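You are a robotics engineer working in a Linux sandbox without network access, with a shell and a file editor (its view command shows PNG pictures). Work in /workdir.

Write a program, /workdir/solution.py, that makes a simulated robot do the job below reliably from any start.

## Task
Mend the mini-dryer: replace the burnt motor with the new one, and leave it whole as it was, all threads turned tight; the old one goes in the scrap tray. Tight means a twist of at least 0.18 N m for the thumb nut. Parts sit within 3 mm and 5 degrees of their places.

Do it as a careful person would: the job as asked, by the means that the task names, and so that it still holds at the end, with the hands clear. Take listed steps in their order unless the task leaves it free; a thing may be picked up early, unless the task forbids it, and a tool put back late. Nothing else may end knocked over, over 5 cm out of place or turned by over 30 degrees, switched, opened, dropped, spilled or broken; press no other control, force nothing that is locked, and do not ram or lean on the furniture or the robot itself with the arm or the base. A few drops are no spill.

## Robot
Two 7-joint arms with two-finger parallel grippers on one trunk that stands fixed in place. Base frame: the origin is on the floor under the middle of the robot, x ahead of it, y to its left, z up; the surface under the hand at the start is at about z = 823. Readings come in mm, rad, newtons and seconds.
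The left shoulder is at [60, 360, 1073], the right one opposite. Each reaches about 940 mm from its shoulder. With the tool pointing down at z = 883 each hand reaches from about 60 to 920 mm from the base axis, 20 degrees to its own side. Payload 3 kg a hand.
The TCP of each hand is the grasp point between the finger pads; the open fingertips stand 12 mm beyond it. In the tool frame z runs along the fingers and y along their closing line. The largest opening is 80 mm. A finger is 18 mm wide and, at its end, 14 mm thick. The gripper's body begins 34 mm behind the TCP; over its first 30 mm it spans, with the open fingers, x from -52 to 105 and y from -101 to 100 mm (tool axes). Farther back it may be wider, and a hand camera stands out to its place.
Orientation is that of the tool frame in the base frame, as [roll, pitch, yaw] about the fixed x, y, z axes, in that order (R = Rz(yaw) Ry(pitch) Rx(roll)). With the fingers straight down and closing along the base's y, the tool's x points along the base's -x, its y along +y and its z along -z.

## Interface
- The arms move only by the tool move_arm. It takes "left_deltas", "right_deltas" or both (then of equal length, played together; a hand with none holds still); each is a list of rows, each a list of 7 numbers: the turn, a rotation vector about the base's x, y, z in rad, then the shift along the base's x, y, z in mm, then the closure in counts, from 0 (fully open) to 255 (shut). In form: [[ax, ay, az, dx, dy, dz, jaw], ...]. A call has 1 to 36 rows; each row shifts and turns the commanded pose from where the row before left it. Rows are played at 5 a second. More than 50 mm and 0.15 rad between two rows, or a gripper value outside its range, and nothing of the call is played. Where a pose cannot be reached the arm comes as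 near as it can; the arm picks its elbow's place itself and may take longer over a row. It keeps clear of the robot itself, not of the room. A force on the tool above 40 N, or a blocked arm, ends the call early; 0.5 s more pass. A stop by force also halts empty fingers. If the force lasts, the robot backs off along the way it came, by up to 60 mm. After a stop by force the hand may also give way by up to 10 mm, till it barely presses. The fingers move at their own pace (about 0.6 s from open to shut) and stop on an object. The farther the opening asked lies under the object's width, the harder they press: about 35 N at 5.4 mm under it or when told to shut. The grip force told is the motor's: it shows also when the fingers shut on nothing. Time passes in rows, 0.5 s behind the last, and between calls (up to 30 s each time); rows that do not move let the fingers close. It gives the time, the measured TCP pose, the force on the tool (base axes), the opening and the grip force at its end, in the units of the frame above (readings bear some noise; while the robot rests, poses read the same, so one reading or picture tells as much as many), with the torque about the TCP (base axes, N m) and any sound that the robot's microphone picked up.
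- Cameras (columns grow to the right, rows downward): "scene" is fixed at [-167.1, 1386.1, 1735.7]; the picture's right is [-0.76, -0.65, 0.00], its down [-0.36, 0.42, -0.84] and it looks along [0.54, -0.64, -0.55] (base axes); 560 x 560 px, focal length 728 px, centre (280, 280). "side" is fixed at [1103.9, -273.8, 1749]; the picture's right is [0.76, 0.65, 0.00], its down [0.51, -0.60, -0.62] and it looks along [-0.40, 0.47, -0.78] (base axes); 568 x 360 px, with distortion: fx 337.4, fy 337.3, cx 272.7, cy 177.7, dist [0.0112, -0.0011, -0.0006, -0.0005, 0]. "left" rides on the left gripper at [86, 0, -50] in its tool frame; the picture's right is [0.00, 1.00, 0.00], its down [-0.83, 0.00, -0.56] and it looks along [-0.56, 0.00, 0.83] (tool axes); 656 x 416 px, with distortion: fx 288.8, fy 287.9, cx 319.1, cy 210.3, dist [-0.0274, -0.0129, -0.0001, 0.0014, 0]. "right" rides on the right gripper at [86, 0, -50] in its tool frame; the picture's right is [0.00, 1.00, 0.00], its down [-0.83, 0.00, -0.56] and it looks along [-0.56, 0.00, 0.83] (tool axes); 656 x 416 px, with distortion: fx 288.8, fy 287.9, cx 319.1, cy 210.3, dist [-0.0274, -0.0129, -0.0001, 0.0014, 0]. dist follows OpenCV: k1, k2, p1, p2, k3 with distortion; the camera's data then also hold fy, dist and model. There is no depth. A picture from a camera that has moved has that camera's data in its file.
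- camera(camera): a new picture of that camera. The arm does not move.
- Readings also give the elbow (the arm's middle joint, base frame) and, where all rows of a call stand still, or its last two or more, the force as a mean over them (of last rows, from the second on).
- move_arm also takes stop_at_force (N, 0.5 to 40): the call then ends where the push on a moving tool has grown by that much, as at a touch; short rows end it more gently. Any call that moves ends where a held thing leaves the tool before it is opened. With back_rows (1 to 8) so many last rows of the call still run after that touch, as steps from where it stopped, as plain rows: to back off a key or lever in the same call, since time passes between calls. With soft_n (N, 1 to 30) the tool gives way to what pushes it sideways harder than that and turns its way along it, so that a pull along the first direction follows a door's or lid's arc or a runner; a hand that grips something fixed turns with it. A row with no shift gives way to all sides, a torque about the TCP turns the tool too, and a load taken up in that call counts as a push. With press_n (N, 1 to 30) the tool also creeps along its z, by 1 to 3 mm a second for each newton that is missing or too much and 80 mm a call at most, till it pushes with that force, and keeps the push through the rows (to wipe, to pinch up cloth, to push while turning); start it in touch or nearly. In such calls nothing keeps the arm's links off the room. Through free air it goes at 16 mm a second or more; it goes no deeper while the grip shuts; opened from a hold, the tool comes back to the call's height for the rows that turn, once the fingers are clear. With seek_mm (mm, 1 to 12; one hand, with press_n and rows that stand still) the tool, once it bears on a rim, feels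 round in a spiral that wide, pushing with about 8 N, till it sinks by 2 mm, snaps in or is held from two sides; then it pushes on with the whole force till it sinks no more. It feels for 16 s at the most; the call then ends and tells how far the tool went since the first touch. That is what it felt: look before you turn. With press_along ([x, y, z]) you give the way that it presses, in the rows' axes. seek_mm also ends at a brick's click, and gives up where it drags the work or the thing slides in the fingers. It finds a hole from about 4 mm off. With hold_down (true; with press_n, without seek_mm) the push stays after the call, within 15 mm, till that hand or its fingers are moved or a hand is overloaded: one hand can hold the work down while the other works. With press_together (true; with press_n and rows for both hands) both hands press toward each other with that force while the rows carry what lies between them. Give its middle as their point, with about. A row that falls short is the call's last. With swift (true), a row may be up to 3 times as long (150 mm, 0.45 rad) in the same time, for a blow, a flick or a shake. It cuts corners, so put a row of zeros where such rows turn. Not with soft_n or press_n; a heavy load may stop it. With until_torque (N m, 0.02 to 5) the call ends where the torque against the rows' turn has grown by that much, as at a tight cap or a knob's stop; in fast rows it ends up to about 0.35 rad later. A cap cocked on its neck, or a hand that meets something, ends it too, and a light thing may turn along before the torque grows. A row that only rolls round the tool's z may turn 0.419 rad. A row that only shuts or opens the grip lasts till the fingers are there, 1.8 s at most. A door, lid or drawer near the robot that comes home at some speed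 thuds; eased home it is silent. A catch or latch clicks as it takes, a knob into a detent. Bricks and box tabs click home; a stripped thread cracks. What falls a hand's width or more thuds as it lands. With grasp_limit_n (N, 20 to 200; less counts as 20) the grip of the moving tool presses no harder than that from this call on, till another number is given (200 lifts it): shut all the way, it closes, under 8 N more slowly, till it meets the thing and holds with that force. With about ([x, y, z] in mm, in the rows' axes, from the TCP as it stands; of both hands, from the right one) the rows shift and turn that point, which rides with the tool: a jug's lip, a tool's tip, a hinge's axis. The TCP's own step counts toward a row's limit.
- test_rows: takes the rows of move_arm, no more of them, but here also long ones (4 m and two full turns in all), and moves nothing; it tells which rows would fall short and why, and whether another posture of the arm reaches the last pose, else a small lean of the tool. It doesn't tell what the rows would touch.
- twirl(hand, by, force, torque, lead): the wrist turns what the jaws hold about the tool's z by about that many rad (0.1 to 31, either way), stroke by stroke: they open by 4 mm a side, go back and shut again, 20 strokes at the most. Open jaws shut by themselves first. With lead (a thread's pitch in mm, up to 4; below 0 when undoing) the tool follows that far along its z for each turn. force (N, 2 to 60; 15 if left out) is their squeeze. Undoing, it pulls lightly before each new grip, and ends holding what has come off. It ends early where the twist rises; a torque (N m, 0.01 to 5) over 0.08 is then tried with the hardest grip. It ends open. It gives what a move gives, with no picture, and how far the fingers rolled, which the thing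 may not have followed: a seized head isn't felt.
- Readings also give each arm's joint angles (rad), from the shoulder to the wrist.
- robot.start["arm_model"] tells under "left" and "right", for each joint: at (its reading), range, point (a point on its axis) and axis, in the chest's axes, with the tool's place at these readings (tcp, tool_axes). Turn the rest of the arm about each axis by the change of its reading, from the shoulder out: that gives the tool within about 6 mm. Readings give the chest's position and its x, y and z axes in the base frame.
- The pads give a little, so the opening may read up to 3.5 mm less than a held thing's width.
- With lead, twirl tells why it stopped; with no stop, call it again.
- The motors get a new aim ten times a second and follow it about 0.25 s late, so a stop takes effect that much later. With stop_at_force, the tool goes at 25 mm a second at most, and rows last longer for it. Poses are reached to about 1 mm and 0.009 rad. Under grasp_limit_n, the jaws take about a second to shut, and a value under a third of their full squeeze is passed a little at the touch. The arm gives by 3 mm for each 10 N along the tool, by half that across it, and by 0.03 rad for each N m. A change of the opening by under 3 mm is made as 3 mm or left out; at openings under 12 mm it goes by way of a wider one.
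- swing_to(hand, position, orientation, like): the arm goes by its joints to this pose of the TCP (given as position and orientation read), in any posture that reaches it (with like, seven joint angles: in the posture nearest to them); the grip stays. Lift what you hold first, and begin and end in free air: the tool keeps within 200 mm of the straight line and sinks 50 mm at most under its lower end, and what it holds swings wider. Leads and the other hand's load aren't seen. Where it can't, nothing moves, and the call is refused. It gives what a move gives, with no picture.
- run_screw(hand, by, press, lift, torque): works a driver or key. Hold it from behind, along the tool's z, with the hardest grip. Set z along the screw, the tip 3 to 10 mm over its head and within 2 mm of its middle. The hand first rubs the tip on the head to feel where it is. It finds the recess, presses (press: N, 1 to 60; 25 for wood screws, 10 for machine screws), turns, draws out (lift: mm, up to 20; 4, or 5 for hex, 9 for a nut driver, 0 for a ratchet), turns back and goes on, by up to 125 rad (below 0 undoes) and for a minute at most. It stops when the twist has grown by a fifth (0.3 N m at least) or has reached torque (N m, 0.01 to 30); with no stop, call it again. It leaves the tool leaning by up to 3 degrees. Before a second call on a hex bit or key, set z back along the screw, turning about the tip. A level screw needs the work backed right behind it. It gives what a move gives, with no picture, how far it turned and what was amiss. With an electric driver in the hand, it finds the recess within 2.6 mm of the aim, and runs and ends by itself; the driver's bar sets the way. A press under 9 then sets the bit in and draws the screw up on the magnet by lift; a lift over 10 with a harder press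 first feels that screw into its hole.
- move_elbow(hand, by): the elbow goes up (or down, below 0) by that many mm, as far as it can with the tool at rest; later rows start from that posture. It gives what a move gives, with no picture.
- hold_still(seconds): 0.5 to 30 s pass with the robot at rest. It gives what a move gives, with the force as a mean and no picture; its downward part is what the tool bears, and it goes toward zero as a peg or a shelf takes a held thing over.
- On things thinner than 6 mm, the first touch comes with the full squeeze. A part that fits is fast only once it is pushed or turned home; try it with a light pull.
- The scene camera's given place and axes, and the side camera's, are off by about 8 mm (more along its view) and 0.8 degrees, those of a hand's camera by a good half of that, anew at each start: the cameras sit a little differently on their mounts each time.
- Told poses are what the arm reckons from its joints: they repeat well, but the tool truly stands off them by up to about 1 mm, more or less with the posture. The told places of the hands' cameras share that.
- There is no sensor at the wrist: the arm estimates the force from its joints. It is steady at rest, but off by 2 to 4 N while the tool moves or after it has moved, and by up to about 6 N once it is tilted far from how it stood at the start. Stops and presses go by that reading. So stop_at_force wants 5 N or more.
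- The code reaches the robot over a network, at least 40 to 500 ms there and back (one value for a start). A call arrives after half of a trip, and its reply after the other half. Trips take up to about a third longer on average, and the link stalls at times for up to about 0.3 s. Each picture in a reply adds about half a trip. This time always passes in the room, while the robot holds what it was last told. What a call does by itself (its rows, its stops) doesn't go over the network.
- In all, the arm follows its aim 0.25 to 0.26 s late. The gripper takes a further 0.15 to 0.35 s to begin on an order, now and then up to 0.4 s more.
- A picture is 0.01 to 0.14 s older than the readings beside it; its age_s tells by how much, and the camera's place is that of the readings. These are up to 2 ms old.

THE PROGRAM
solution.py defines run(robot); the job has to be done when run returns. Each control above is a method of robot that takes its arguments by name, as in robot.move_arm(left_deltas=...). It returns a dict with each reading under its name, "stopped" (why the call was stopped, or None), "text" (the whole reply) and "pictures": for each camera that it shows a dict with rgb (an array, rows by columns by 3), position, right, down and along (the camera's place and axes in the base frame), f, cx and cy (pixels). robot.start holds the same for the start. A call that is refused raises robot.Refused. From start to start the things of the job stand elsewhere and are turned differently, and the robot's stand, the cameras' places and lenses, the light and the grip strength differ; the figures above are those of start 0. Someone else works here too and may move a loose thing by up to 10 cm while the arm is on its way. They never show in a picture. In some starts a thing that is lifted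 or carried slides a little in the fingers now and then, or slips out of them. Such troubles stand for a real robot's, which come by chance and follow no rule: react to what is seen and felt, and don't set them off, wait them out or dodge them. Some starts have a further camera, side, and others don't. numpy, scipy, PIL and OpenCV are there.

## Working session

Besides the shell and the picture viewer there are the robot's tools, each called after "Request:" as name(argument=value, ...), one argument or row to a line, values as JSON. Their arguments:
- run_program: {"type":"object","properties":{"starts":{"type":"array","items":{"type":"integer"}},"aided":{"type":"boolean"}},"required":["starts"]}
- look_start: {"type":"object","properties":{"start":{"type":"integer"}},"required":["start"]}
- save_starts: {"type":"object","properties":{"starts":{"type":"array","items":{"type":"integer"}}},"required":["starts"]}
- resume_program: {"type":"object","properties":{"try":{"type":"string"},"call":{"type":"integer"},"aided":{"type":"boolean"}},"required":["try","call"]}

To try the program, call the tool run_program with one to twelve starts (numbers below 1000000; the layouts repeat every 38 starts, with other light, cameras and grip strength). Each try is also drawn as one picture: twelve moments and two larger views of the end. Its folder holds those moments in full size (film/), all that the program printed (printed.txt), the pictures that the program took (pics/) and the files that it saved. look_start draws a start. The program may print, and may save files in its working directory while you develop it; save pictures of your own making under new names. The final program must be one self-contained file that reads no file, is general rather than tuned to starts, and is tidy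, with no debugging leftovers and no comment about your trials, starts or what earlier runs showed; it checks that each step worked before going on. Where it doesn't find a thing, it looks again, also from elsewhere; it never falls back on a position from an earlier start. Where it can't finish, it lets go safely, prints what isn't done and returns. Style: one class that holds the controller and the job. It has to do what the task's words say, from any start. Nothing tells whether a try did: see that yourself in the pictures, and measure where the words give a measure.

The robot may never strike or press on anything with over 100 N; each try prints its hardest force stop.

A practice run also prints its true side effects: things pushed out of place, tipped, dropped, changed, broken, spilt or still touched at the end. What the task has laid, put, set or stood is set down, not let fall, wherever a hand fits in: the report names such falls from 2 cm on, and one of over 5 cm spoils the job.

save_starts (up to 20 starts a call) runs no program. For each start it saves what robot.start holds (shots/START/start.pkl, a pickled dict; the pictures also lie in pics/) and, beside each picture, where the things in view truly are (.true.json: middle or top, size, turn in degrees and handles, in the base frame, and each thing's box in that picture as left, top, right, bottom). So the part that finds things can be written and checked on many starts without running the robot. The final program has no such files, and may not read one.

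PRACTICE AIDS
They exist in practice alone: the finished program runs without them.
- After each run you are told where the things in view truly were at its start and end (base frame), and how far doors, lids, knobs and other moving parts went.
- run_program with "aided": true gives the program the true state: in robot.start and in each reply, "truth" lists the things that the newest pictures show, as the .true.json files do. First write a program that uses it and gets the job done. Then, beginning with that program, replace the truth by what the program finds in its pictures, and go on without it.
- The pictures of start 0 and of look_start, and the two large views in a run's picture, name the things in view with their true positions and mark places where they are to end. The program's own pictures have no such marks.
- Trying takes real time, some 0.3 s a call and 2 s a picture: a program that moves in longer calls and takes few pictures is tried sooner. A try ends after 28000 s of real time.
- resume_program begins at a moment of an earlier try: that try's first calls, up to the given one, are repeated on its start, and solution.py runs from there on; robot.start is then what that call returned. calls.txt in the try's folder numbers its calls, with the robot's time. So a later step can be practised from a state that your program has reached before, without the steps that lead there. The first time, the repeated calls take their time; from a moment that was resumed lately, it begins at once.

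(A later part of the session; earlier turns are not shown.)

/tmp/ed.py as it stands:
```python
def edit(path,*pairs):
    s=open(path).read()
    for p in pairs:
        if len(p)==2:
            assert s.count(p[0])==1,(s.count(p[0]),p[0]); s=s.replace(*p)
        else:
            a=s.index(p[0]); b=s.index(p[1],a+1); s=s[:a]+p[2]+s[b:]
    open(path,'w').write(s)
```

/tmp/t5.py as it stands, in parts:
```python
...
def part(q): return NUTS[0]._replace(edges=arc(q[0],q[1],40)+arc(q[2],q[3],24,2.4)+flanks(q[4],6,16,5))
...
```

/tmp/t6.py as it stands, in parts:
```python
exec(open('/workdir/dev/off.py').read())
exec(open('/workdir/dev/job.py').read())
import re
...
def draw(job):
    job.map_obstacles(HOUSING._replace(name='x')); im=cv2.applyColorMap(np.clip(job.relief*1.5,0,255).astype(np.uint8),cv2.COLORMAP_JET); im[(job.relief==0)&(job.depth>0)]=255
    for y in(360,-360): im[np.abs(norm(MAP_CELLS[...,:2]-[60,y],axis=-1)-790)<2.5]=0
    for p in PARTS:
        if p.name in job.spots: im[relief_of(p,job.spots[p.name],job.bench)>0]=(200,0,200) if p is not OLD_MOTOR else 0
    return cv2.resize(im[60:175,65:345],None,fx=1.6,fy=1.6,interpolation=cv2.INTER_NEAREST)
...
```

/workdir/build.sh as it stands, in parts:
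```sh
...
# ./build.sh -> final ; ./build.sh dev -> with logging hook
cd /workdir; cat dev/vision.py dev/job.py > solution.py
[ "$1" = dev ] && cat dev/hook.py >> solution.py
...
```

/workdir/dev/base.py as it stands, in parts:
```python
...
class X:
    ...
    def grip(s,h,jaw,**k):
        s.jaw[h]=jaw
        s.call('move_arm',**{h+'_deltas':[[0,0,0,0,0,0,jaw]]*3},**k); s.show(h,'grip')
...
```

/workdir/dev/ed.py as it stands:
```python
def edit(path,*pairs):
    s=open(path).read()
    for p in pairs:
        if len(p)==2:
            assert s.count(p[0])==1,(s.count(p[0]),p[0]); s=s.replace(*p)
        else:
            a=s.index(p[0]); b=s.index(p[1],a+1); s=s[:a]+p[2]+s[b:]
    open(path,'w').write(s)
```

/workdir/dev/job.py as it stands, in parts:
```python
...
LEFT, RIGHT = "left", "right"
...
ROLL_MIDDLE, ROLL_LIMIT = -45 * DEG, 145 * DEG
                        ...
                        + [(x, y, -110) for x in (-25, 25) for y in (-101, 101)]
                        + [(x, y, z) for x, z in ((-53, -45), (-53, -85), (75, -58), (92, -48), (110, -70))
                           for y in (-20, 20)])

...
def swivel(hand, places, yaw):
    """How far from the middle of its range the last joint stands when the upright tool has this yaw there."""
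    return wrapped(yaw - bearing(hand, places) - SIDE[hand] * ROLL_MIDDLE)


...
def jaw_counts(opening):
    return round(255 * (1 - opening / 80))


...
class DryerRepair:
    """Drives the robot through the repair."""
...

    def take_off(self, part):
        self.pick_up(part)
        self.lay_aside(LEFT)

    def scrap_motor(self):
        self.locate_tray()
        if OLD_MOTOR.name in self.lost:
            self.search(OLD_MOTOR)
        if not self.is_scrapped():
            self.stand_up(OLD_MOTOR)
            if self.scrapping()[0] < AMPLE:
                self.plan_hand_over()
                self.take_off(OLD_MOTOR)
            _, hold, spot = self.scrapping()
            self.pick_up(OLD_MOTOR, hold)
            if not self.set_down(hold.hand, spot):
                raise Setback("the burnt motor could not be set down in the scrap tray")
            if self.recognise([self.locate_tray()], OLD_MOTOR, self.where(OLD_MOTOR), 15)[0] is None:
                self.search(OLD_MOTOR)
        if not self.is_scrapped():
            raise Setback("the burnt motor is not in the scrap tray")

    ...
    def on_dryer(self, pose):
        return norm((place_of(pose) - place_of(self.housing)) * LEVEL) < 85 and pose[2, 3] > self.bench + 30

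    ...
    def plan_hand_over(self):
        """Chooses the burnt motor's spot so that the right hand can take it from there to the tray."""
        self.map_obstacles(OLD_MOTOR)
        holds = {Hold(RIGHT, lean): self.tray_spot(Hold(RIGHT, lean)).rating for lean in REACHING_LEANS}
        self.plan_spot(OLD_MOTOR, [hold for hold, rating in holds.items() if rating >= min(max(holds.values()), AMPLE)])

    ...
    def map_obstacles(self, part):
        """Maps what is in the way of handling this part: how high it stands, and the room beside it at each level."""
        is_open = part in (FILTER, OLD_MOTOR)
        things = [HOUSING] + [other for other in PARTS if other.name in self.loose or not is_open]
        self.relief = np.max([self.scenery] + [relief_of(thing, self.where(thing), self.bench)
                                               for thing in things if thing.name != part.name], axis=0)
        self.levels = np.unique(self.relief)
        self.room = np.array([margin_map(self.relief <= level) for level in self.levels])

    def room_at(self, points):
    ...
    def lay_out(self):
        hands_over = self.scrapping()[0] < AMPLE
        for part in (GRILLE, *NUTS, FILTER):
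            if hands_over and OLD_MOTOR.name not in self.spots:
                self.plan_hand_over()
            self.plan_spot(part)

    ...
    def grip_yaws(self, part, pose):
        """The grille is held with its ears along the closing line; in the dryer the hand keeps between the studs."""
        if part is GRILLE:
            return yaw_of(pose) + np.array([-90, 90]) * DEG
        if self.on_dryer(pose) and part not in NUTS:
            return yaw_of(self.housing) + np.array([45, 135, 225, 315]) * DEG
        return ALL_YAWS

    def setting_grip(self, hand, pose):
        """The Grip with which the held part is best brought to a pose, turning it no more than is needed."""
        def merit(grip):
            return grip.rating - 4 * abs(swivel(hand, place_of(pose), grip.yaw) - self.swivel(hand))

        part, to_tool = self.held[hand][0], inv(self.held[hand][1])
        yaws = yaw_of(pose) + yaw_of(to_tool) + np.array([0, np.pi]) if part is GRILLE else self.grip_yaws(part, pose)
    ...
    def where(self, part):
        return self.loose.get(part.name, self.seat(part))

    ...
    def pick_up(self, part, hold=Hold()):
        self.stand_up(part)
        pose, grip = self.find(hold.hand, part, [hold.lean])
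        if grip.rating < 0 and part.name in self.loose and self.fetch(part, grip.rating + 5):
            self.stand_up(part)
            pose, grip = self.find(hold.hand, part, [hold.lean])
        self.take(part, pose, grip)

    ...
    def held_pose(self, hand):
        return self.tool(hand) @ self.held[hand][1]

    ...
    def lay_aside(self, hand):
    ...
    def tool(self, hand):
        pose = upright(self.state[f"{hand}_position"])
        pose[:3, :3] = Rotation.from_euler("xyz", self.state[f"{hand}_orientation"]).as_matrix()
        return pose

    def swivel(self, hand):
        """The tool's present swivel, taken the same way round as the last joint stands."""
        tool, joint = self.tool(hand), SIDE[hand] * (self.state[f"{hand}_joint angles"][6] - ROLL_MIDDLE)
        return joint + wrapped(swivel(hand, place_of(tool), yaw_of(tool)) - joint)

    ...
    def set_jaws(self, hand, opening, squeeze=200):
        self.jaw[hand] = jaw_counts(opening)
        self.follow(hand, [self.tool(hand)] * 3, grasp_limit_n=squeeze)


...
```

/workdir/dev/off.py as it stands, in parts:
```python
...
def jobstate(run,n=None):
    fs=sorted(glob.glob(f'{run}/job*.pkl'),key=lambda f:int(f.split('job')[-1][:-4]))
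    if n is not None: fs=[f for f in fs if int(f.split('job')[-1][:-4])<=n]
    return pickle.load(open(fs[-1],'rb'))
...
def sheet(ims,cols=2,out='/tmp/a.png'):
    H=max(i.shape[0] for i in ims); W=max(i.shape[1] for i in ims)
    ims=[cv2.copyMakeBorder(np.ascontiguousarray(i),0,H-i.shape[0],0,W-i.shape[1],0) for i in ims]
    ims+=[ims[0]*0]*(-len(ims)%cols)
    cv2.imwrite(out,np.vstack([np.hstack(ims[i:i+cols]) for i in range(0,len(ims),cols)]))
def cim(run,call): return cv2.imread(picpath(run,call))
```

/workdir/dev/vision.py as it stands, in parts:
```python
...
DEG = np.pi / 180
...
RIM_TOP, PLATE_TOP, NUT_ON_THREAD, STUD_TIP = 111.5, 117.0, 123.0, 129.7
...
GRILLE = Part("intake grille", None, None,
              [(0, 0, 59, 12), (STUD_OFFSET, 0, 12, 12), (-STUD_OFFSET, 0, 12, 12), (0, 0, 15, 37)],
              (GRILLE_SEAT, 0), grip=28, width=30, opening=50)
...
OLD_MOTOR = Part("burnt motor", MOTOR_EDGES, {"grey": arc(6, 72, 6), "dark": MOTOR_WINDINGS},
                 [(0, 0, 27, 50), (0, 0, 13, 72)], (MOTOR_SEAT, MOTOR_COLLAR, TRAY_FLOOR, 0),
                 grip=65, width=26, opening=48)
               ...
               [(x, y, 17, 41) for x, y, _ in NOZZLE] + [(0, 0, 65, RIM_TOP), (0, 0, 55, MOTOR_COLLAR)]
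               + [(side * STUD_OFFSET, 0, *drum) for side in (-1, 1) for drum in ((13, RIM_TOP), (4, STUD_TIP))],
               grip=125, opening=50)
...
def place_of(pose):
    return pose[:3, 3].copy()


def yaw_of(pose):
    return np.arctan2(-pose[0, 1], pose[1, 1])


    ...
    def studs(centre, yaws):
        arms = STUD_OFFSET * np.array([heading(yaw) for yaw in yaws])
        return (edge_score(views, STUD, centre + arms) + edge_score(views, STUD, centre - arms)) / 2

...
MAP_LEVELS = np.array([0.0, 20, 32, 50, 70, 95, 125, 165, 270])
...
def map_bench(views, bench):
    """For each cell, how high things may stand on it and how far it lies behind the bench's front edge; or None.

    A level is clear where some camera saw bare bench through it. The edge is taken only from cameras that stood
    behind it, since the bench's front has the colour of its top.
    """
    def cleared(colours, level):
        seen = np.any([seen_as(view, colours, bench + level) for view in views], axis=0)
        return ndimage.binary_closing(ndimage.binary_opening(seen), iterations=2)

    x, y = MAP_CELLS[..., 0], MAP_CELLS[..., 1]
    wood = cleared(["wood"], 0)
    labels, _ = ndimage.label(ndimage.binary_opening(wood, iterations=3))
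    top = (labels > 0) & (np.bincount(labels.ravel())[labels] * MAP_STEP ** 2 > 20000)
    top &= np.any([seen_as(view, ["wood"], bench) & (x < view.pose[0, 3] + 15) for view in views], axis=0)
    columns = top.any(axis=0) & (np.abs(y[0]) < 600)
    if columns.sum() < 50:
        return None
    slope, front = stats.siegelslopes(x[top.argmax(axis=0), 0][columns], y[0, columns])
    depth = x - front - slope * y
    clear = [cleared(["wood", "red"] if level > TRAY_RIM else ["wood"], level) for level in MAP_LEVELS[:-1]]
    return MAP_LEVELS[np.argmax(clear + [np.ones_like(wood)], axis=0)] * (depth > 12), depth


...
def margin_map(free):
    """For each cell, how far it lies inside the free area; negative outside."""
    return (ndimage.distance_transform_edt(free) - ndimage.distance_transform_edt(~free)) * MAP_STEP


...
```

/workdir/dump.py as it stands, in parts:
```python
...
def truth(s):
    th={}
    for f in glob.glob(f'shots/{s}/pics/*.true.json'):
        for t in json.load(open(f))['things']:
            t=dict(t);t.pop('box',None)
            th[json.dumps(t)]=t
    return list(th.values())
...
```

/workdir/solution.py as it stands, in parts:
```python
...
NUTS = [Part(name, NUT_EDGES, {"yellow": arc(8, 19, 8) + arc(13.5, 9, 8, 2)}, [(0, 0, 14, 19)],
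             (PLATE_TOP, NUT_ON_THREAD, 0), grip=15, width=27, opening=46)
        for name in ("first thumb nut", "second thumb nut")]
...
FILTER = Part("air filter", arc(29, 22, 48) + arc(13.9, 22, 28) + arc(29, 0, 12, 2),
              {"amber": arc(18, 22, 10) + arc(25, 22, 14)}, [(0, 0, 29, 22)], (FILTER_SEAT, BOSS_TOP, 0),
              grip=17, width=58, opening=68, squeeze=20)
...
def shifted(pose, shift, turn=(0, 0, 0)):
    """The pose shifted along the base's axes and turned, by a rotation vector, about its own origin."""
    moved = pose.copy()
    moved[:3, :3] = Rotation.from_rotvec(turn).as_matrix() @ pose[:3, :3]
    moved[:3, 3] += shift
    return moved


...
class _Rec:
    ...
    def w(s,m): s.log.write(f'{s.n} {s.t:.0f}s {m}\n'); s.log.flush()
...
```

```bash
cd /workdir && awk '/== take_off\(air/,/== scrap/' runs/016_start69/log.txt | cut -c1-200 | head -50; grep -n '!!\|==' runs/016_start69/log.txt | cut -c1-120
```

```text
229 778s == take_off(air filter) real 797
234 785s   T [('filter', [761, 123, 922], -85, 0), ('grille', [836, 228, 844], -45, 0), (' motor', [760, 123, 897], -85, 0)]
234 785s find_round(air filter,<759.3 123.1 911.3 y95.0 t0.0>,7,()) -> (<760.7 123.2 911.3 y95.0 t0.0>,0.80)
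234 785s note(air filter,<760.7 123.2 911.3 y95.0 t0.0>) -> None
234 785s find(left,air filter,(0.00)) -> (<760.7 123.2 911.3 y95.0 t0.0>,Grip(25,left,230,0))
235 789s   . move_arm l p[760.5, 122.9, 927.8] F[-2.2, -0.8, 2.0] M[-0.05, -0.31, 0.0] gap 68.0 0.0 q[0.3, 0.7, 0.0, 1.3, -0.0, 1.1, -1.9] 
237 793s   . move_arm l p[760.5, 122.9, 928.0] F[-2.2, -0.9, 1.9] M[-0.03, -0.31, 0.0] gap 57.5 18.3 q[0.3, 0.7, 0.0, 1.3, -0.0, 1.1, -1.9] 
238 795s   . move_arm l p[760.5, 123.6, 958.1] F[0.1, -0.5, 0.7] M[0.01, -0.17, -0.12] gap 57.5 18.2 q[0.3, 0.7, 0.1, 1.3, -0.0, 1.1, -1.9] 
238 795s setting_grip(left,<716.0 28.0 826.3 y-0.0 t0.0>) -> Grip(14,left,240,-0)
238 795s setting_grip(left,<716.0 28.0 826.3 y-0.0 t0.0>) -> Grip(14,left,240,-0)
239 801s   . move_arm l p[716.1, 27.1, 968.3] F[0.4, 1.2, 1.2] M[-0.14, 0.01, -0.09] gap 57.1 16.8 q[0.5, 0.7, 0.0, 1.3, -0.0, 1.1, -1.6] 
240 806s   . move_arm l p[715.9, 27.3, 882.6] F[-1.6, 2.5, 3.5] M[-0.06, -0.23, 0.0] gap 57.1 16.6 q[0.5, 0.8, 0.0, 1.4, -0.0, 1.0, -1.6] stopped in row 4 (left hand): F
240 806s held_pose(left) -> <716.2 27.7 865.8 y-119.8 t0.5>
242 807s find_held(air filter,<715.9 27.3 882.7 y-119.7 t0.5>,<0.3 0.0 16.8 y0.0 t0.1>) -> (<0.3 0.0 17.6 y0.0 t0.1>,0.02)
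242 807s held_pose(left) -> <716.2 27.7 865.9 y-119.7 t0.4>
242 807s set_down(left,<716.0 28.0 826.3 y-0.0 t0.0>) -> False
242 807s !! take_off: the place for the air filter is not free
242 807s setting_grip(left,<756.0 500.0 826.3 y-0.0 t0.0>) -> Grip(4,left,90,-0)
243 828s   . move_arm l p[748.2, 417.2, 986.9] F[0.6, 0.1, 2.1] M[-0.15, 0.0, -0.12] gap 57.1 16.6 q[0.4, 0.6, -0.5, 1.6, 0.3, 1.1, 0.7] 
244 835s   . move_arm l p[755.3, 499.8, 1064.8] F[1.1, 0.1, 0.3] M[-0.13, 0.07, -0.09] gap 57.1 16.4 q[0.3, 0.6, -0.7, 1.3, 0.4, 1.3, 1.2] 
245 840s   . move_arm l p[756.4, 500.4, 966.0] F[1.2, 1.1, 1.5] M[-0.15, -0.04, 0.05] gap 57.1 17.2 q[0.3, 0.7, -0.6, 1.5, 0.4, 1.1, 1.1] stopped in row 5 (left hand): F
245 840s held_pose(left) -> <756.5 500.1 949.2 y90.2 t0.5>
247 842s   T [('filter', [756, 500, 959], 129, 0)]
247 842s find_held(air filter,<756.3 500.3 966.8 y90.2 t0.3>,<0.3 0.0 16.8 y0.0 t0.1>) -> (<0.4 0.0 17.3 y-0.0 t0.1>,0.53)
247 842s held_pose(left) -> <756.3 499.8 949.5 y90.2 t0.3>
247 842s set_down(left,<756.0 500.0 826.3 y-0.0 t0.0>) -> False
247 842s setting_grip(left,<764.0 4.0 826.3 y-0.0 t0.0>) -> Grip(7,left,300,0)
248 865s   . move_arm l p[763.1, 122.6, 987.2] F[0.5, 1.5, 0.3] M[-0.3, -0.05, -0.2] gap 57.1 17.1 q[0.5, 0.7, -0.2, 1.2, 0.1, 1.2, -0.2] 
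249 870s   . move_arm l p[761.3, 6.1, 987.5] F[0.4, 1.6, -0.5] M[-0.22, -0.1, 0.05] gap 57.1 16.7 q[0.5, 0.9, -0.1, 0.8, 0.0, 1.4, -0.6] 
250 875s   . move_arm l p[764.3, 4.3, 888.1] F[0.0, 1.7, 2.2] M[-0.19, -0.1, -0.16] gap 57.1 16.4 q[0.5, 1.0, -0.0, 0.9, 0.0, 1.2, -0.6] stopped in row 5 (left hand): F
250 875s held_pose(left) -> <764.0 4.7 870.8 y-60.1 t0.4>
252 877s   T [('filter', [764, 4, 881], -22, 0)]
252 877s find_held(air filter,<764.4 4.1 888.3 y-60.2 t0.3>,<0.4 0.0 17.3 y-0.0 t0.1>) -> (<0.4 0.0 17.6 y-0.0 t0.1>,0.63)
252 877s held_pose(left) -> <764.1 4.5 870.7 y-60.2 t0.4>
252 877s set_down(left,<764.0 4.0 826.3 y-0.0 t0.0>) -> False
252 877s setting_grip(left,<708.0 -100.0 826.3 y-0.0 t0.0>) -> Grip(17,left,285,0)
253 889s   . move_arm l p[708.1, -100.0, 857.8] F[1.2, 1.2, 1.2] M[-0.2, -0.01, -0.15] gap 57.1 16.8 q[0.6, 1.1, 0.0, 0.8, -0.0, 1.2, -0.7] 
254 891s   . move_arm l p[708.9, -101.2, 844.2] F[-0.5, 1.4, 1.8] M[-0.22, -0.06, -0.02] gap 57.1 17.5 q[0.6, 1.1, 0.0, 0.8, -0.0, 1.2, -0.7] stopped in row 2 (left hand): F
254 891s held_pose(left) -> <708.8 -100.8 826.6 y-75.3 t0.0>
254 891s held_pose(left) -> <708.8 -100.8 826.6 y-75.3 t0.0>
254 891s note(air filter,<708.8 -100.8 826.3 y-75.3 t0.0>) -> None
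255 893s   . move_arm l p[708.2, -100.5, 844.1] F[0.6, 1.8, 2.3] M[-0.2, 0.03, 0.01] gap 68.3 0.0 q[0.6, 1.1, 0.0, 0.8, -0.0, 1.2, -0.7] 
256 894s set_down(left,<708.0 -100.0 826.3 y-0.0 t0.0>) -> True
258 900s == take_off(air filter) real 892
261 910s   . move_arm l p[706.7, -99.4, 928.2] F[2.0, 0.8, 2.8] M[-0.2, 0.09, 0.03] gap 68.3 0.1 q[0.5, 1.0, 0.1, 0.8, -0.1, 1.3, -3.0] 
263 912s   T [('filter', [708, -101, 837], -37, 0)]
263 912s find_round(air filter,<708.8 -100.8 826.3 y-75.3 t0.0>,7,()) -> (<707.8 -100.2 826.3 y-75.3 t0.0>,0.59)
263 912s note(air filter,<707.8 -100.2 826.3 y-75.3 t0.0>) -> None
263 912s find(left,air filter,(0.00)) -> (<707.8 -100.2 826.3 y-75.3 t0.0>,Grip(12,left,150,0))
264 916s   . move_arm l p[707.6, -100.0, 844.0] F[0.4, 2.4, 2.7] M[-0.28, -0.05, 0.02] gap 68.3 0.1 q[0.5, 1.1, 0.2, 0.8, -0.1, 1.2, -3.0] 
1:0 0s == find_dryer() real 0
8:88 137s == survey() real 86
28:127 197s == move_dryer([757.14, 122.74, 826.28]) real 129
41:144 230s == survey() real 173
62:184 294s == lay_out() real 219
64:184 294s == take_off(first thumb nut) real 222
85:199 515s == take_off(second thumb nut) real 515
107:216 741s == take_off(intake grille) real 776
124:229 778s == take_off(air filter) real 797
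140:242 807s !! take_off: the place for the air filter is not free
167:258 900s == take_off(air filter) real 892
185:271 927s == scrap_motor() real 906
189:276 939s == take_off(burnt motor) real 914
225:311 1027s == put_on(new motor) real 967
226:311 1027s == search(new motor) real 967
251:342 1108s == put_on(air filter) real 1026
260:352 1130s !! put_on: the fingers missed the air filter
261:354 1138s == put_on(air filter) real 1040
262:354 1138s == search(air filter) real 1040
287:383 1212s == put_on(intake grille) real 1095
308:406 1266s == put_on(first thumb nut) real 1131
334:439 1485s == put_on(second thumb nut) real 1385
361:466 1711s == check_dryer() real 1718
375:486 1738s == put_dryer_back() real 1738
376:486 1738s == move_dryer([801.14, 78.74, 826.28]) real 1738
```

```bash
cd /workdir && cat > /tmp/t10.py <<'E'
__name__='x'
exec(open('/workdir/dev/t6.py').read())
for t in truth(31):
    if 'leaflet' in t['name']: print(t)
def J2job(run,n):
    job=DryerRepair.__new__(DryerRepair); job.__dict__.update(jobstate(run,n)); return job
import __main__, sys, types
m=types.ModuleType('solution'); m.__dict__.update(globals()); sys.modules['solution']=m
job=J2job('runs/016_start69',229)
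sheet([cv2.resize(draw(job),None,fx=1.5,fy=1.5),cim('runs/016_start69',247)],2)
E
python3 /tmp/t10.py; ls runs/016_start69/film
```

```text
00_0s.png
01_39s.png
02_77s.png
03_120s.png
04_173s.png
05_241s.png
06_466s.png
07_750s.png
08_1041s.png
09_1226s.png
10_1482s.png
11_1777s.png
```

View /tmp/a.png

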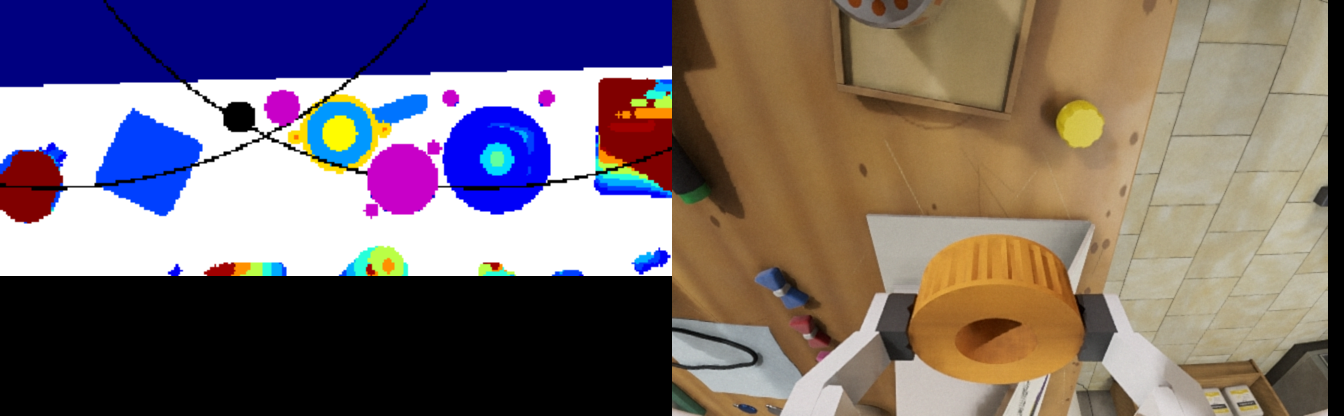

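View /workdir/runs/016_start69/film.png

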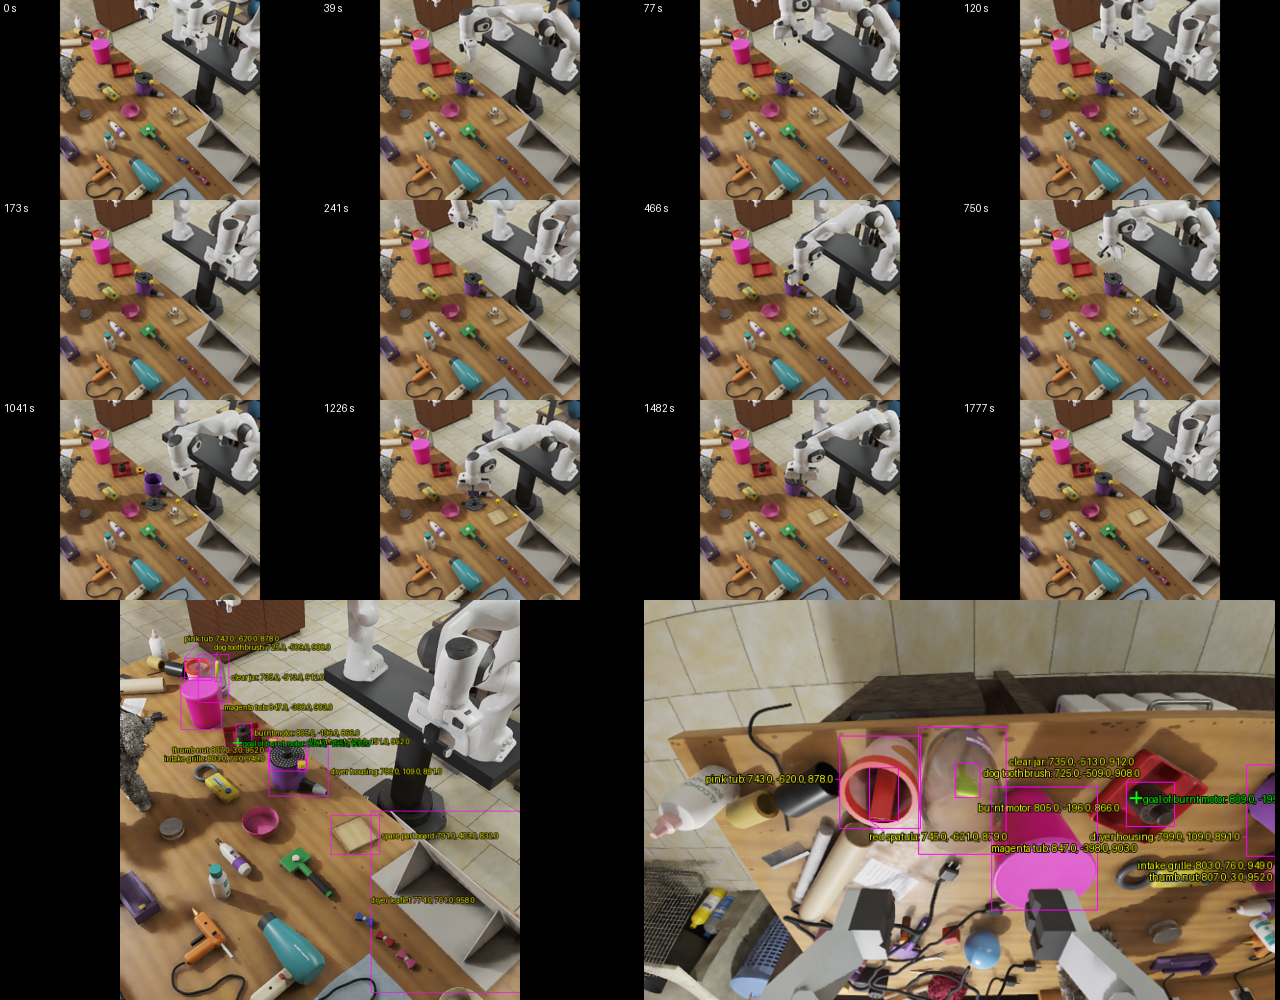

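```bash
cd /workdir && sed -n 251,275p runs/016_start69/log.txt | cut -c1-180; echo; grep -n -B8 -A22 '!!' runs/016_start46/log.txt | cut -c1-200
```

```text
342 1108s == put_on(air filter) real 1026
346 1117s   . move_arm l p[707.3, -98.6, 928.3] F[1.2, 1.3, 1.5] M[-0.22, 0.07, 0.01] gap 67.7 0.1 q[0.5, 1.0, 0.2, 0.8, -0.2, 1.3, -3.0] 
348 1119s   T [(' motor', [760, 123, 897], 46, 0)]
348 1119s find_round(air filter,<708.4 -99.7 826.3 y149.9 t0.0>,7,()) -> (<708.5 -99.6 826.3 y149.9 t0.0>,0.61)
348 1119s note(air filter,<708.5 -99.6 826.3 y149.9 t0.0>) -> None
348 1119s find(left,air filter,(0.00)) -> (<708.5 -99.6 826.3 y149.9 t0.0>,Grip(17,left,150,0))
349 1123s   . move_arm l p[708.8, -99.5, 843.6] F[-0.7, 1.0, 1.6] M[-0.26, -0.32, -0.06] gap 67.7 0.1 q[0.5, 1.2, 0.2, 0.8, -0.2, 1.2, -3.0] 
351 1128s   . move_arm l p[708.8, -99.5, 843.5] F[-0.7, 1.1, 1.5] M[-0.25, -0.32, -0.06] gap 0.0 0.1 q[0.5, 1.2, 0.2, 0.8, -0.2, 1.2, -3.0] 
352 1130s   . move_arm l p[708.8, -99.5, 843.5] F[-0.6, 1.1, 1.6] M[-0.26, -0.3, -0.06] gap 68.0 0.0 q[0.5, 1.2, 0.2, 0.8, -0.2, 1.2, -3.0] 
352 1130s !! put_on: the fingers missed the air filter
354 1138s == put_on(air filter) real 1040
354 1138s == search(air filter) real 1040
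357 1143s   T [('filter', [727, -25, 837], -34, 0)]
363 1153s find_round(air filter,<708.5 -99.6 911.3 y149.9 t0.0>,130,()) -> (None,0.00)
363 1153s find_round(air filter,<708.5 -99.6 933.3 y149.9 t0.0>,130,()) -> (None,0.00)
363 1153s find_round(air filter,<708.5 -99.6 826.3 y149.9 t0.0>,130,()) -> (<726.6 -24.8 826.3 y149.9 t0.0>,0.59)
363 1153s find_tumbled(air filter,[708.46, -99.58, 826.28],150,()) -> (<727.2 -25.3 826.4 y-0.0 t2.1>,0.59)
363 1153s note(air filter,<726.6 -24.8 826.3 y149.9 t0.0>) -> None
368 1177s   . move_arm l p[726.6, -24.3, 927.6] F[0.4, 1.6, 2.5] M[-0.25, 0.01, -0.15] gap 68.0 0.1 q[0.6, 0.9, -0.1, 1.1, 0.1, 1.2, 1.5] 
370 1178s find_round(air filter,<726.6 -24.8 826.3 y149.9 t0.0>,7,()) -> (<727.1 -25.1 826.3 y149.9 t0.0>,0.63)
370 1178s note(air filter,<727.1 -25.1 826.3 y149.9 t0.0>) -> None
370 1178s find(left,air filter,(0.00)) -> (<727.1 -25.1 826.3 y149.9 t0.0>,Grip(23,left,60,0))
371 1182s   . move_arm l p[727.1, -25.3, 843.9] F[-0.7, -0.4, 1.9] M[-0.1, -0.25, 0.02] gap 68.0 0.1 q[0.6, 1.0, -0.1, 1.1, 0.1, 1.0, 1.5] 
373 1186s   . move_arm l p[727.0, -25.3, 843.8] F[-0.7, -0.7, 1.8] M[-0.07, -0.24, 0.02] gap 57.5 17.6 q[0.6, 1.0, -0.1, 1.1, 0.1, 1.0, 1.5] 
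374 1187s   . move_arm l p[726.7, -25.0, 857.5] F[-0.3, 1.5, 0.8] M[-0.1, -0.18, -0.07] gap 57.5 17.8 q[0.6, 1.0, -0.1, 1.1, 0.1, 1.1, 1.5] 

224-347 1186s note(intake grille,<844.7 283.7 818.2 y179.8 t0.0>) -> None
225-347 1186s find(left,intake grille,(0.00)) -> (<844.7 283.7 818.2 y179.8 t0.0>,Grip(25,left,90,0))
226-348 1191s   . move_arm l p[844.5, 283.0, 846.3] F[0.5, 1.3, 0.1] M[-0.1, 0.08, -0.03] gap 49.7 0.1 q[0.3, 1.1, -0.4, 0.9, 0.4, 1.1, 1.5] 
227-350 1195s   . move_arm l p[844.4, 283.1, 846.0] F[0.4, 1.6, 0.6] M[-0.18, 0.09, -0.02] gap 29.9 36.4 q[0.3, 1.1, -0.4, 0.9, 0.4, 1.1, 1.5] 
228-351 1196s   . move_arm l p[844.6, 283.7, 859.7] F[0.1, 0.5, -2.5] M[0.18, 0.0, -0.21] gap 29.9 37.4 q[0.3, 1.1, -0.4, 0.9, 0.4, 1.2, 1.5] 
229-351 1196s setting_grip(left,<767.3 81.8 922.8 y72.1 t0.0>) -> Grip(24,left,-18,-0)
230-352 1198s   . move_arm l p[845.0, 283.3, 879.9] F[1.1, 1.2, -3.3] M[-0.09, 0.25, -0.19] gap 16.1 0.1 q[0.3, 1.1, -0.4, 0.9, 0.4, 1.2, 1.5] stopped in row 1 (left hand): the held thing left the too
231-352 1198s held_pose(left) -> <845.1 283.8 852.0 y179.9 t0.1>
232:352 1198s !! put_on: the intake grille slipped out of the fingers
233-354 1205s == put_on(intake grille) real 1037
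234-354 1205s == search(intake grille) real 1037
235-357 1210s   T [('filter', [766, 82, 913], -108, 0)]
236-363 1222s find_grille(<845.1 283.8 922.8 y179.9 t0.0>,130) -> None
237-363 1222s find_grille(<845.1 283.8 922.8 y179.9 t0.0>,130) -> None
238-363 1222s find_grille(<845.1 283.8 922.8 y179.9 t0.0>,130) -> None
239-363 1222s find_grille(<845.1 283.8 817.8 y179.9 t0.0>,130) -> <845.2 282.5 817.9 y179.7 t0.0>
240-363 1222s note(intake grille,<845.2 282.5 817.9 y179.7 t0.0>) -> None
241-366 1236s   . move_arm l p[844.9, 281.9, 930.7] F[-0.5, 1.2, -2.6] M[-0.03, 0.13, 0.05] gap 49.9 0.0 q[0.3, 1.0, -0.4, 0.9, 0.4, 1.3, 1.5] 
242-368 1238s find_grille(<845.2 282.5 817.9 y179.7 t0.0>,7) -> <844.9 283.7 818.0 y179.7 t0.0>
243-368 1238s note(intake grille,<844.9 283.7 818.0 y179.7 t0.0>) -> None
244-368 1238s find(left,intake grille,(0.00)) -> (<844.9 283.7 818.0 y179.7 t0.0>,Grip(25,left,90,0))
245-369 1242s   . move_arm l p[845.0, 284.0, 846.2] F[-1.0, 1.7, -2.1] M[-0.14, -0.1, -0.05] gap 49.9 0.0 q[0.3, 1.1, -0.4, 0.9, 0.4, 1.2, 1.5] 
246-371 1247s   . move_arm l p[845.0, 284.0, 846.4] F[-0.1, 1.1, -3.1] M[-0.1, -0.06, -0.08] gap 29.9 36.7 q[0.3, 1.1, -0.4, 0.9, 0.4, 1.2, 1.5] 
247-372 1248s   . move_arm l p[845.0, 284.0, 860.5] F[0.6, 2.0, -2.1] M[-0.08, 0.12, -0.29] gap 29.9 37.0 q[0.3, 1.1, -0.4, 0.9, 0.4, 1.2, 1.5] 
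248-372 1248s setting_grip(left,<767.3 81.8 922.8 y72.1 t0.0>) -> Grip(24,left,-18,0)
249-373 1262s   . move_arm l p[791.0, 75.3, 993.8] F[0.6, 1.3, -1.8] M[-0.09, 0.32, 0.02] gap 29.9 36.7 q[0.4, 0.9, -0.1, 0.8, 0.1, 1.4, 0.0] 
250-374 1263s   . move_arm l p[791.7, 74.1, 994.6] F[-1.2, 1.8, -1.9] M[-0.17, 0.17, 0.09] gap 29.9 36.7 q[0.4, 0.9, -0.1, 0.8, 0.1, 1.4, 0.0] 
251-376 1265s   T [('grille', [791, 74, 984], -108, 0)]
252-376 1265s find_grille(<791.3 74.2 966.1 y72.2 t0.1>,9,(0.88,0.92,0.96,1.00)) -> <791.6 74.2 966.2 y72.1 t0.1>
253-376 1265s find_round(dryer,<767.3 81.8 817.8 y72.1 t0.0>,6) -> (<767.3 82.2 817.8 y72.1 t0.0>,0.32)
254-376 1265s find_studs(<767.3 82.2 817.8 y72.1 t0.0>,0.14) -> (<767.4 82.1 817.8 y72.2 t0.0>,0.34)
```

```bash
cd /workdir && cat > /tmp/e.py <<'E'
exec(open('/workdir/dev/ed.py').read())
edit('dev/job.py',
('''                        + [(x, y, z) for x, z in ((-53, -45), (-53, -85), (75, -58), (92, -48), (110, -70))
''','''                        + [(x, y, z) for x, z in ((-54, -44), (50, -56), (75, -56), (92, -47), (110, -70))
'''),
('''        self.room = np.array([margin_map(self.relief <= level) for level in self.levels])
''','''        self.room = np.array([-margin_map(ndimage.binary_fill_holes(self.relief > level)) for level in self.levels])
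'''),
('''    def take_off(self, part):
        self.pick_up(part)
        self.lay_aside(LEFT)
''','''    def take_off(self, part):
        if part.name in self.lost or self.on_dryer(self.where(part)):
            self.pick_up(part)
            self.lay_aside(LEFT)
'''),
('''                self.plan_hand_over()
                self.take_off(OLD_MOTOR)
''','''                self.plan_hand_over()
                self.pick_up(OLD_MOTOR)
                self.lay_aside(LEFT)
'''),
('''        """The grille is held with its ears along the closing line; in the dryer the hand keeps between the studs."""
        if part is GRILLE:
            return yaw_of(pose) + np.array([-90, 90]) * DEG
''','''        """The yaws at which a part may be held.

        The grille has its ears along the closing line, if possible so that the wrist can seat it the way round it was.
        In the dryer the hand keeps between the studs.
        """
        if part is GRILLE:
            twists = np.array([-90, 90]) * DEG
            fit = np.all([abs(swivel(LEFT, place_of(end), yaw_of(end) + twists)) < ROLL_LIMIT
                          for end in (pose, self.housing)], axis=0)
            return yaw_of(pose) + (twists[fit] if fit.any() else twists)
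'''),
('''        def merit(grip):
            return grip.rating - 4 * abs(swivel(hand, place_of(pose), grip.yaw) - self.swivel(hand))
''','''        def merit(grip):
            reverses = part is GRILLE and self.on_dryer(pose) and grip.yaw != yaws[0]
            return grip.rating - 1000 * reverses - 4 * abs(swivel(hand, place_of(pose), grip.yaw) - self.swivel(hand))
'''),
)
edit('dev/vision.py',
('''    return MAP_LEVELS[np.argmax(clear + [np.ones_like(wood)], axis=0)] * (depth > 12), depth
''','''    heights = MAP_LEVELS[np.argmax(clear + [np.ones_like(wood)], axis=0)] * (depth > 12)
    return ndimage.maximum_filter(heights, 3), depth
'''),
('((13, RIM_TOP), (4, STUD_TIP))','((13, RIM_TOP), (7, STUD_TIP))'))
E
python3 /tmp/e.py && python3 dev/t6.py
```

```text
2 None 26 right ['26/26', '26/26', '24/11', '26/26', '26/-', '25/-'] 2
8 [ 0. 24.  0.] -228 right ['26/26', '26/26', '26/26', '26/8', '26/26', '26/-'] 4
10 [-64.  88.   0.] 26 right ['26/26', '26/26', '25/26', '26/25', '26/-', '26/-'] 2
12 [-48.  80.   0.] -249 left ['26/26', '26/25', '26/24', '26/25', '26/26', '26/-'] 4
13 None 26 left ['26/26', '26/26', '26/26', '26/25', '26/-', '25/-'] 2
15 None -9 left ['26/26', '26/26', '26/25', '26/25', '26/26', '17/-'] 5
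22 [-40.  16.   0.] -2 right ['26/26', '26/26', '25/17', '26/25', '26/26', '26/-'] 5
23 [-40.  36.   0.] -36 left ['26/26', '26/26', '26/26', '26/23', '26/12', '26/-'] 5
30 None -461 left ['26/24', '26/23', '26/25', '26/14', '26/18', '25/-'] 6
31 [-44.  36.   0.] -307 right ['26/25', '26/25', '26/12', '25/4', '25/25', '26/-'] 4
35 None -3 left ['26/26', '26/25', '26/25', '26/26', '26/25', '25/-'] 4
0 None 13 left ['26/26', '26/25', '25/26', '26/20', '26/-', '26/-'] 2
```

View /tmp/a.png

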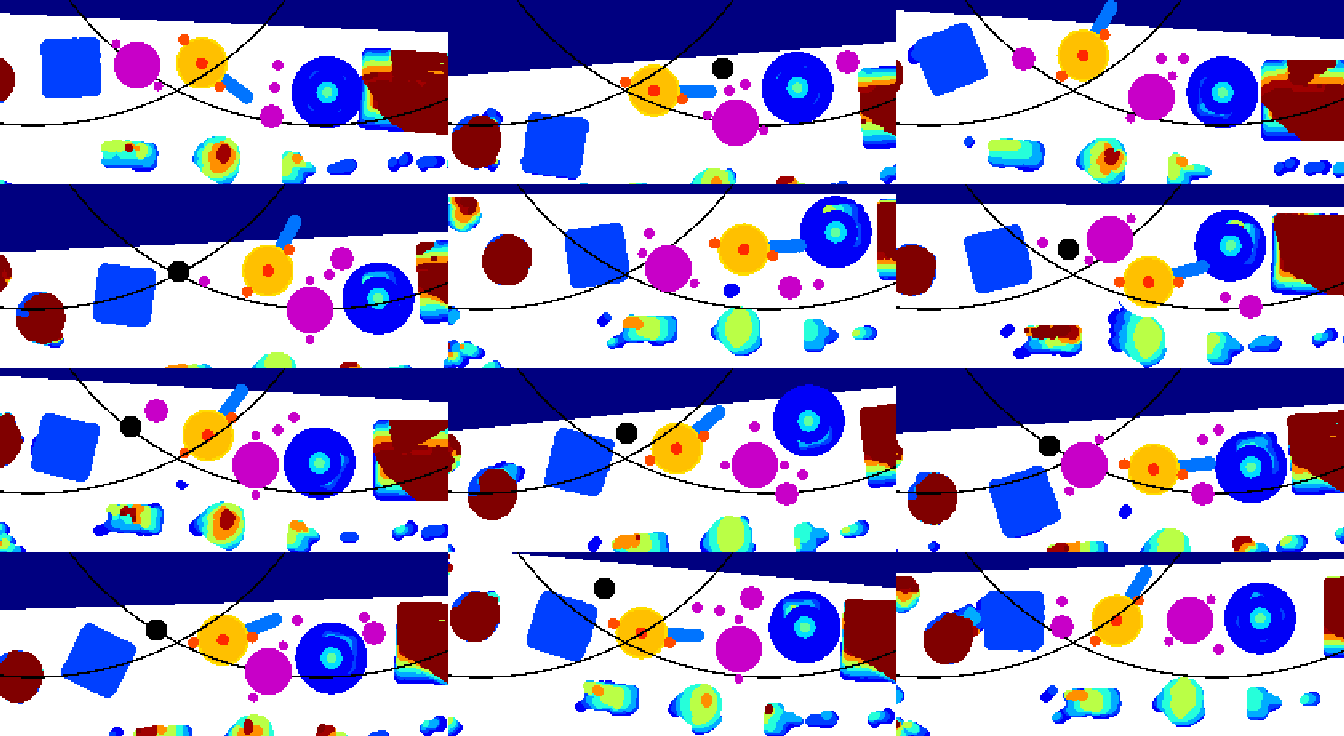

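```bash
cd /workdir && cat > /tmp/e.py <<'E'
exec(open('/workdir/dev/ed.py').read())
edit('dev/job.py',
('''        for part in (GRILLE, *NUTS, FILTER):
            if hands_over''','''        for part in (GRILLE, FILTER, *NUTS):
            if hands_over'''))
E
python3 /tmp/e.py && python3 dev/t6.py
cat > dev/inject.py <<'E'

# ---- dev: lets the held part go at a random moment of a carry, to exercise the recovery
_carry=DryerRepair.carry; _go=DryerRepair.go
_P={'first thumb nut':.15,'second thumb nut':.15,'intake grille':.3,'air filter':.35,'burnt motor':.4,'new motor':.6}
def _icarry(self,hand,goal):
    if not hasattr(self,'rng'): self.rng=np.random.default_rng(int(abs(self.bench*1e4))); self.drops={}
    n=self.held[hand][0].name
    self.inject=self.rng.random()<_P[n] and not self.drops.get(n)
    try: _carry(self,hand,goal)
    finally: self.inject=False
def _igo(self,hand,poses,**o):
    if not getattr(self,'inject',False): return _go(self,hand,poses,**o)
    self.inject=False; part=self.held[hand][0]; self.drops[part.name]=1
    P=[self.tool(hand)]+poses; d=np.cumsum([0]+[norm(place_of(a)-place_of(b)) for a,b in zip(P,P[1:])])
    s=self.rng.uniform(10,max(11,min(d[-1]-1,200))); i=min(np.searchsorted(d,s),len(P)-1)
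    mid=shifted(P[i-1],(place_of(P[i])-place_of(P[i-1]))*(s-d[i-1])/(d[i]-d[i-1]+1e-6))
    _go(self,hand,P[1:i]+[mid],**o)
    self.robot.w(f'## DROP {part.name} after {s:.0f} mm, foot h {self.held_pose(hand)[2,3]-self.bench:.0f}'); print('## drop',part.name)
    self.robot.move_arm(**{f'{hand}_deltas':[[0]*6+[jaw_counts(part.width+5)]]*3})
    self.set_jaws(hand,0,part.squeeze)
DryerRepair.carry=_icarry; DryerRepair.go=_igo
E
./build.sh dev; cat dev/inject.py >> solution.py
```

```text
2 None 26 right ['26/26', '26/26', '24/11', '26/26', '26/-', '25/-'] 2
8 [ 0. 24.  0.] -228 right ['26/26', '26/16', '26/26', '26/26', '26/26', '26/-'] 4
10 [-64.  88.   0.] 26 right ['26/25', '26/26', '25/26', '26/26', '26/-', '26/-'] 2
12 [-48.  80.   0.] -249 left ['26/26', '26/24', '26/24', '26/25', '26/26', '26/-'] 5
13 None 26 left ['26/26', '26/26', '26/26', '26/26', '26/-', '25/-'] 2
15 None -9 left ['26/26', '26/26', '26/25', '26/24', '26/26', '17/-'] 4
22 [-40.  16.   0.] -2 right ['26/25', '26/26', '25/17', '26/26', '26/26', '26/-'] 4
23 [-40.  36.   0.] -36 left ['26/26', '26/24', '26/26', '26/26', '26/12', '26/-'] 5
30 None -461 left ['26/20', '26/15', '26/25', '26/25', '26/18', '25/-'] 6
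31 [-44.  36.   0.] -307 right ['26/25', '26/12', '26/12', '25/25', '25/25', '26/-'] 4
35 None -3 left ['26/26', '26/26', '26/25', '26/26', '26/25', '25/-'] 4
0 None 13 left ['26/25', '26/26', '25/26', '26/25', '26/-', '26/-'] 2
1463 solution.py
```

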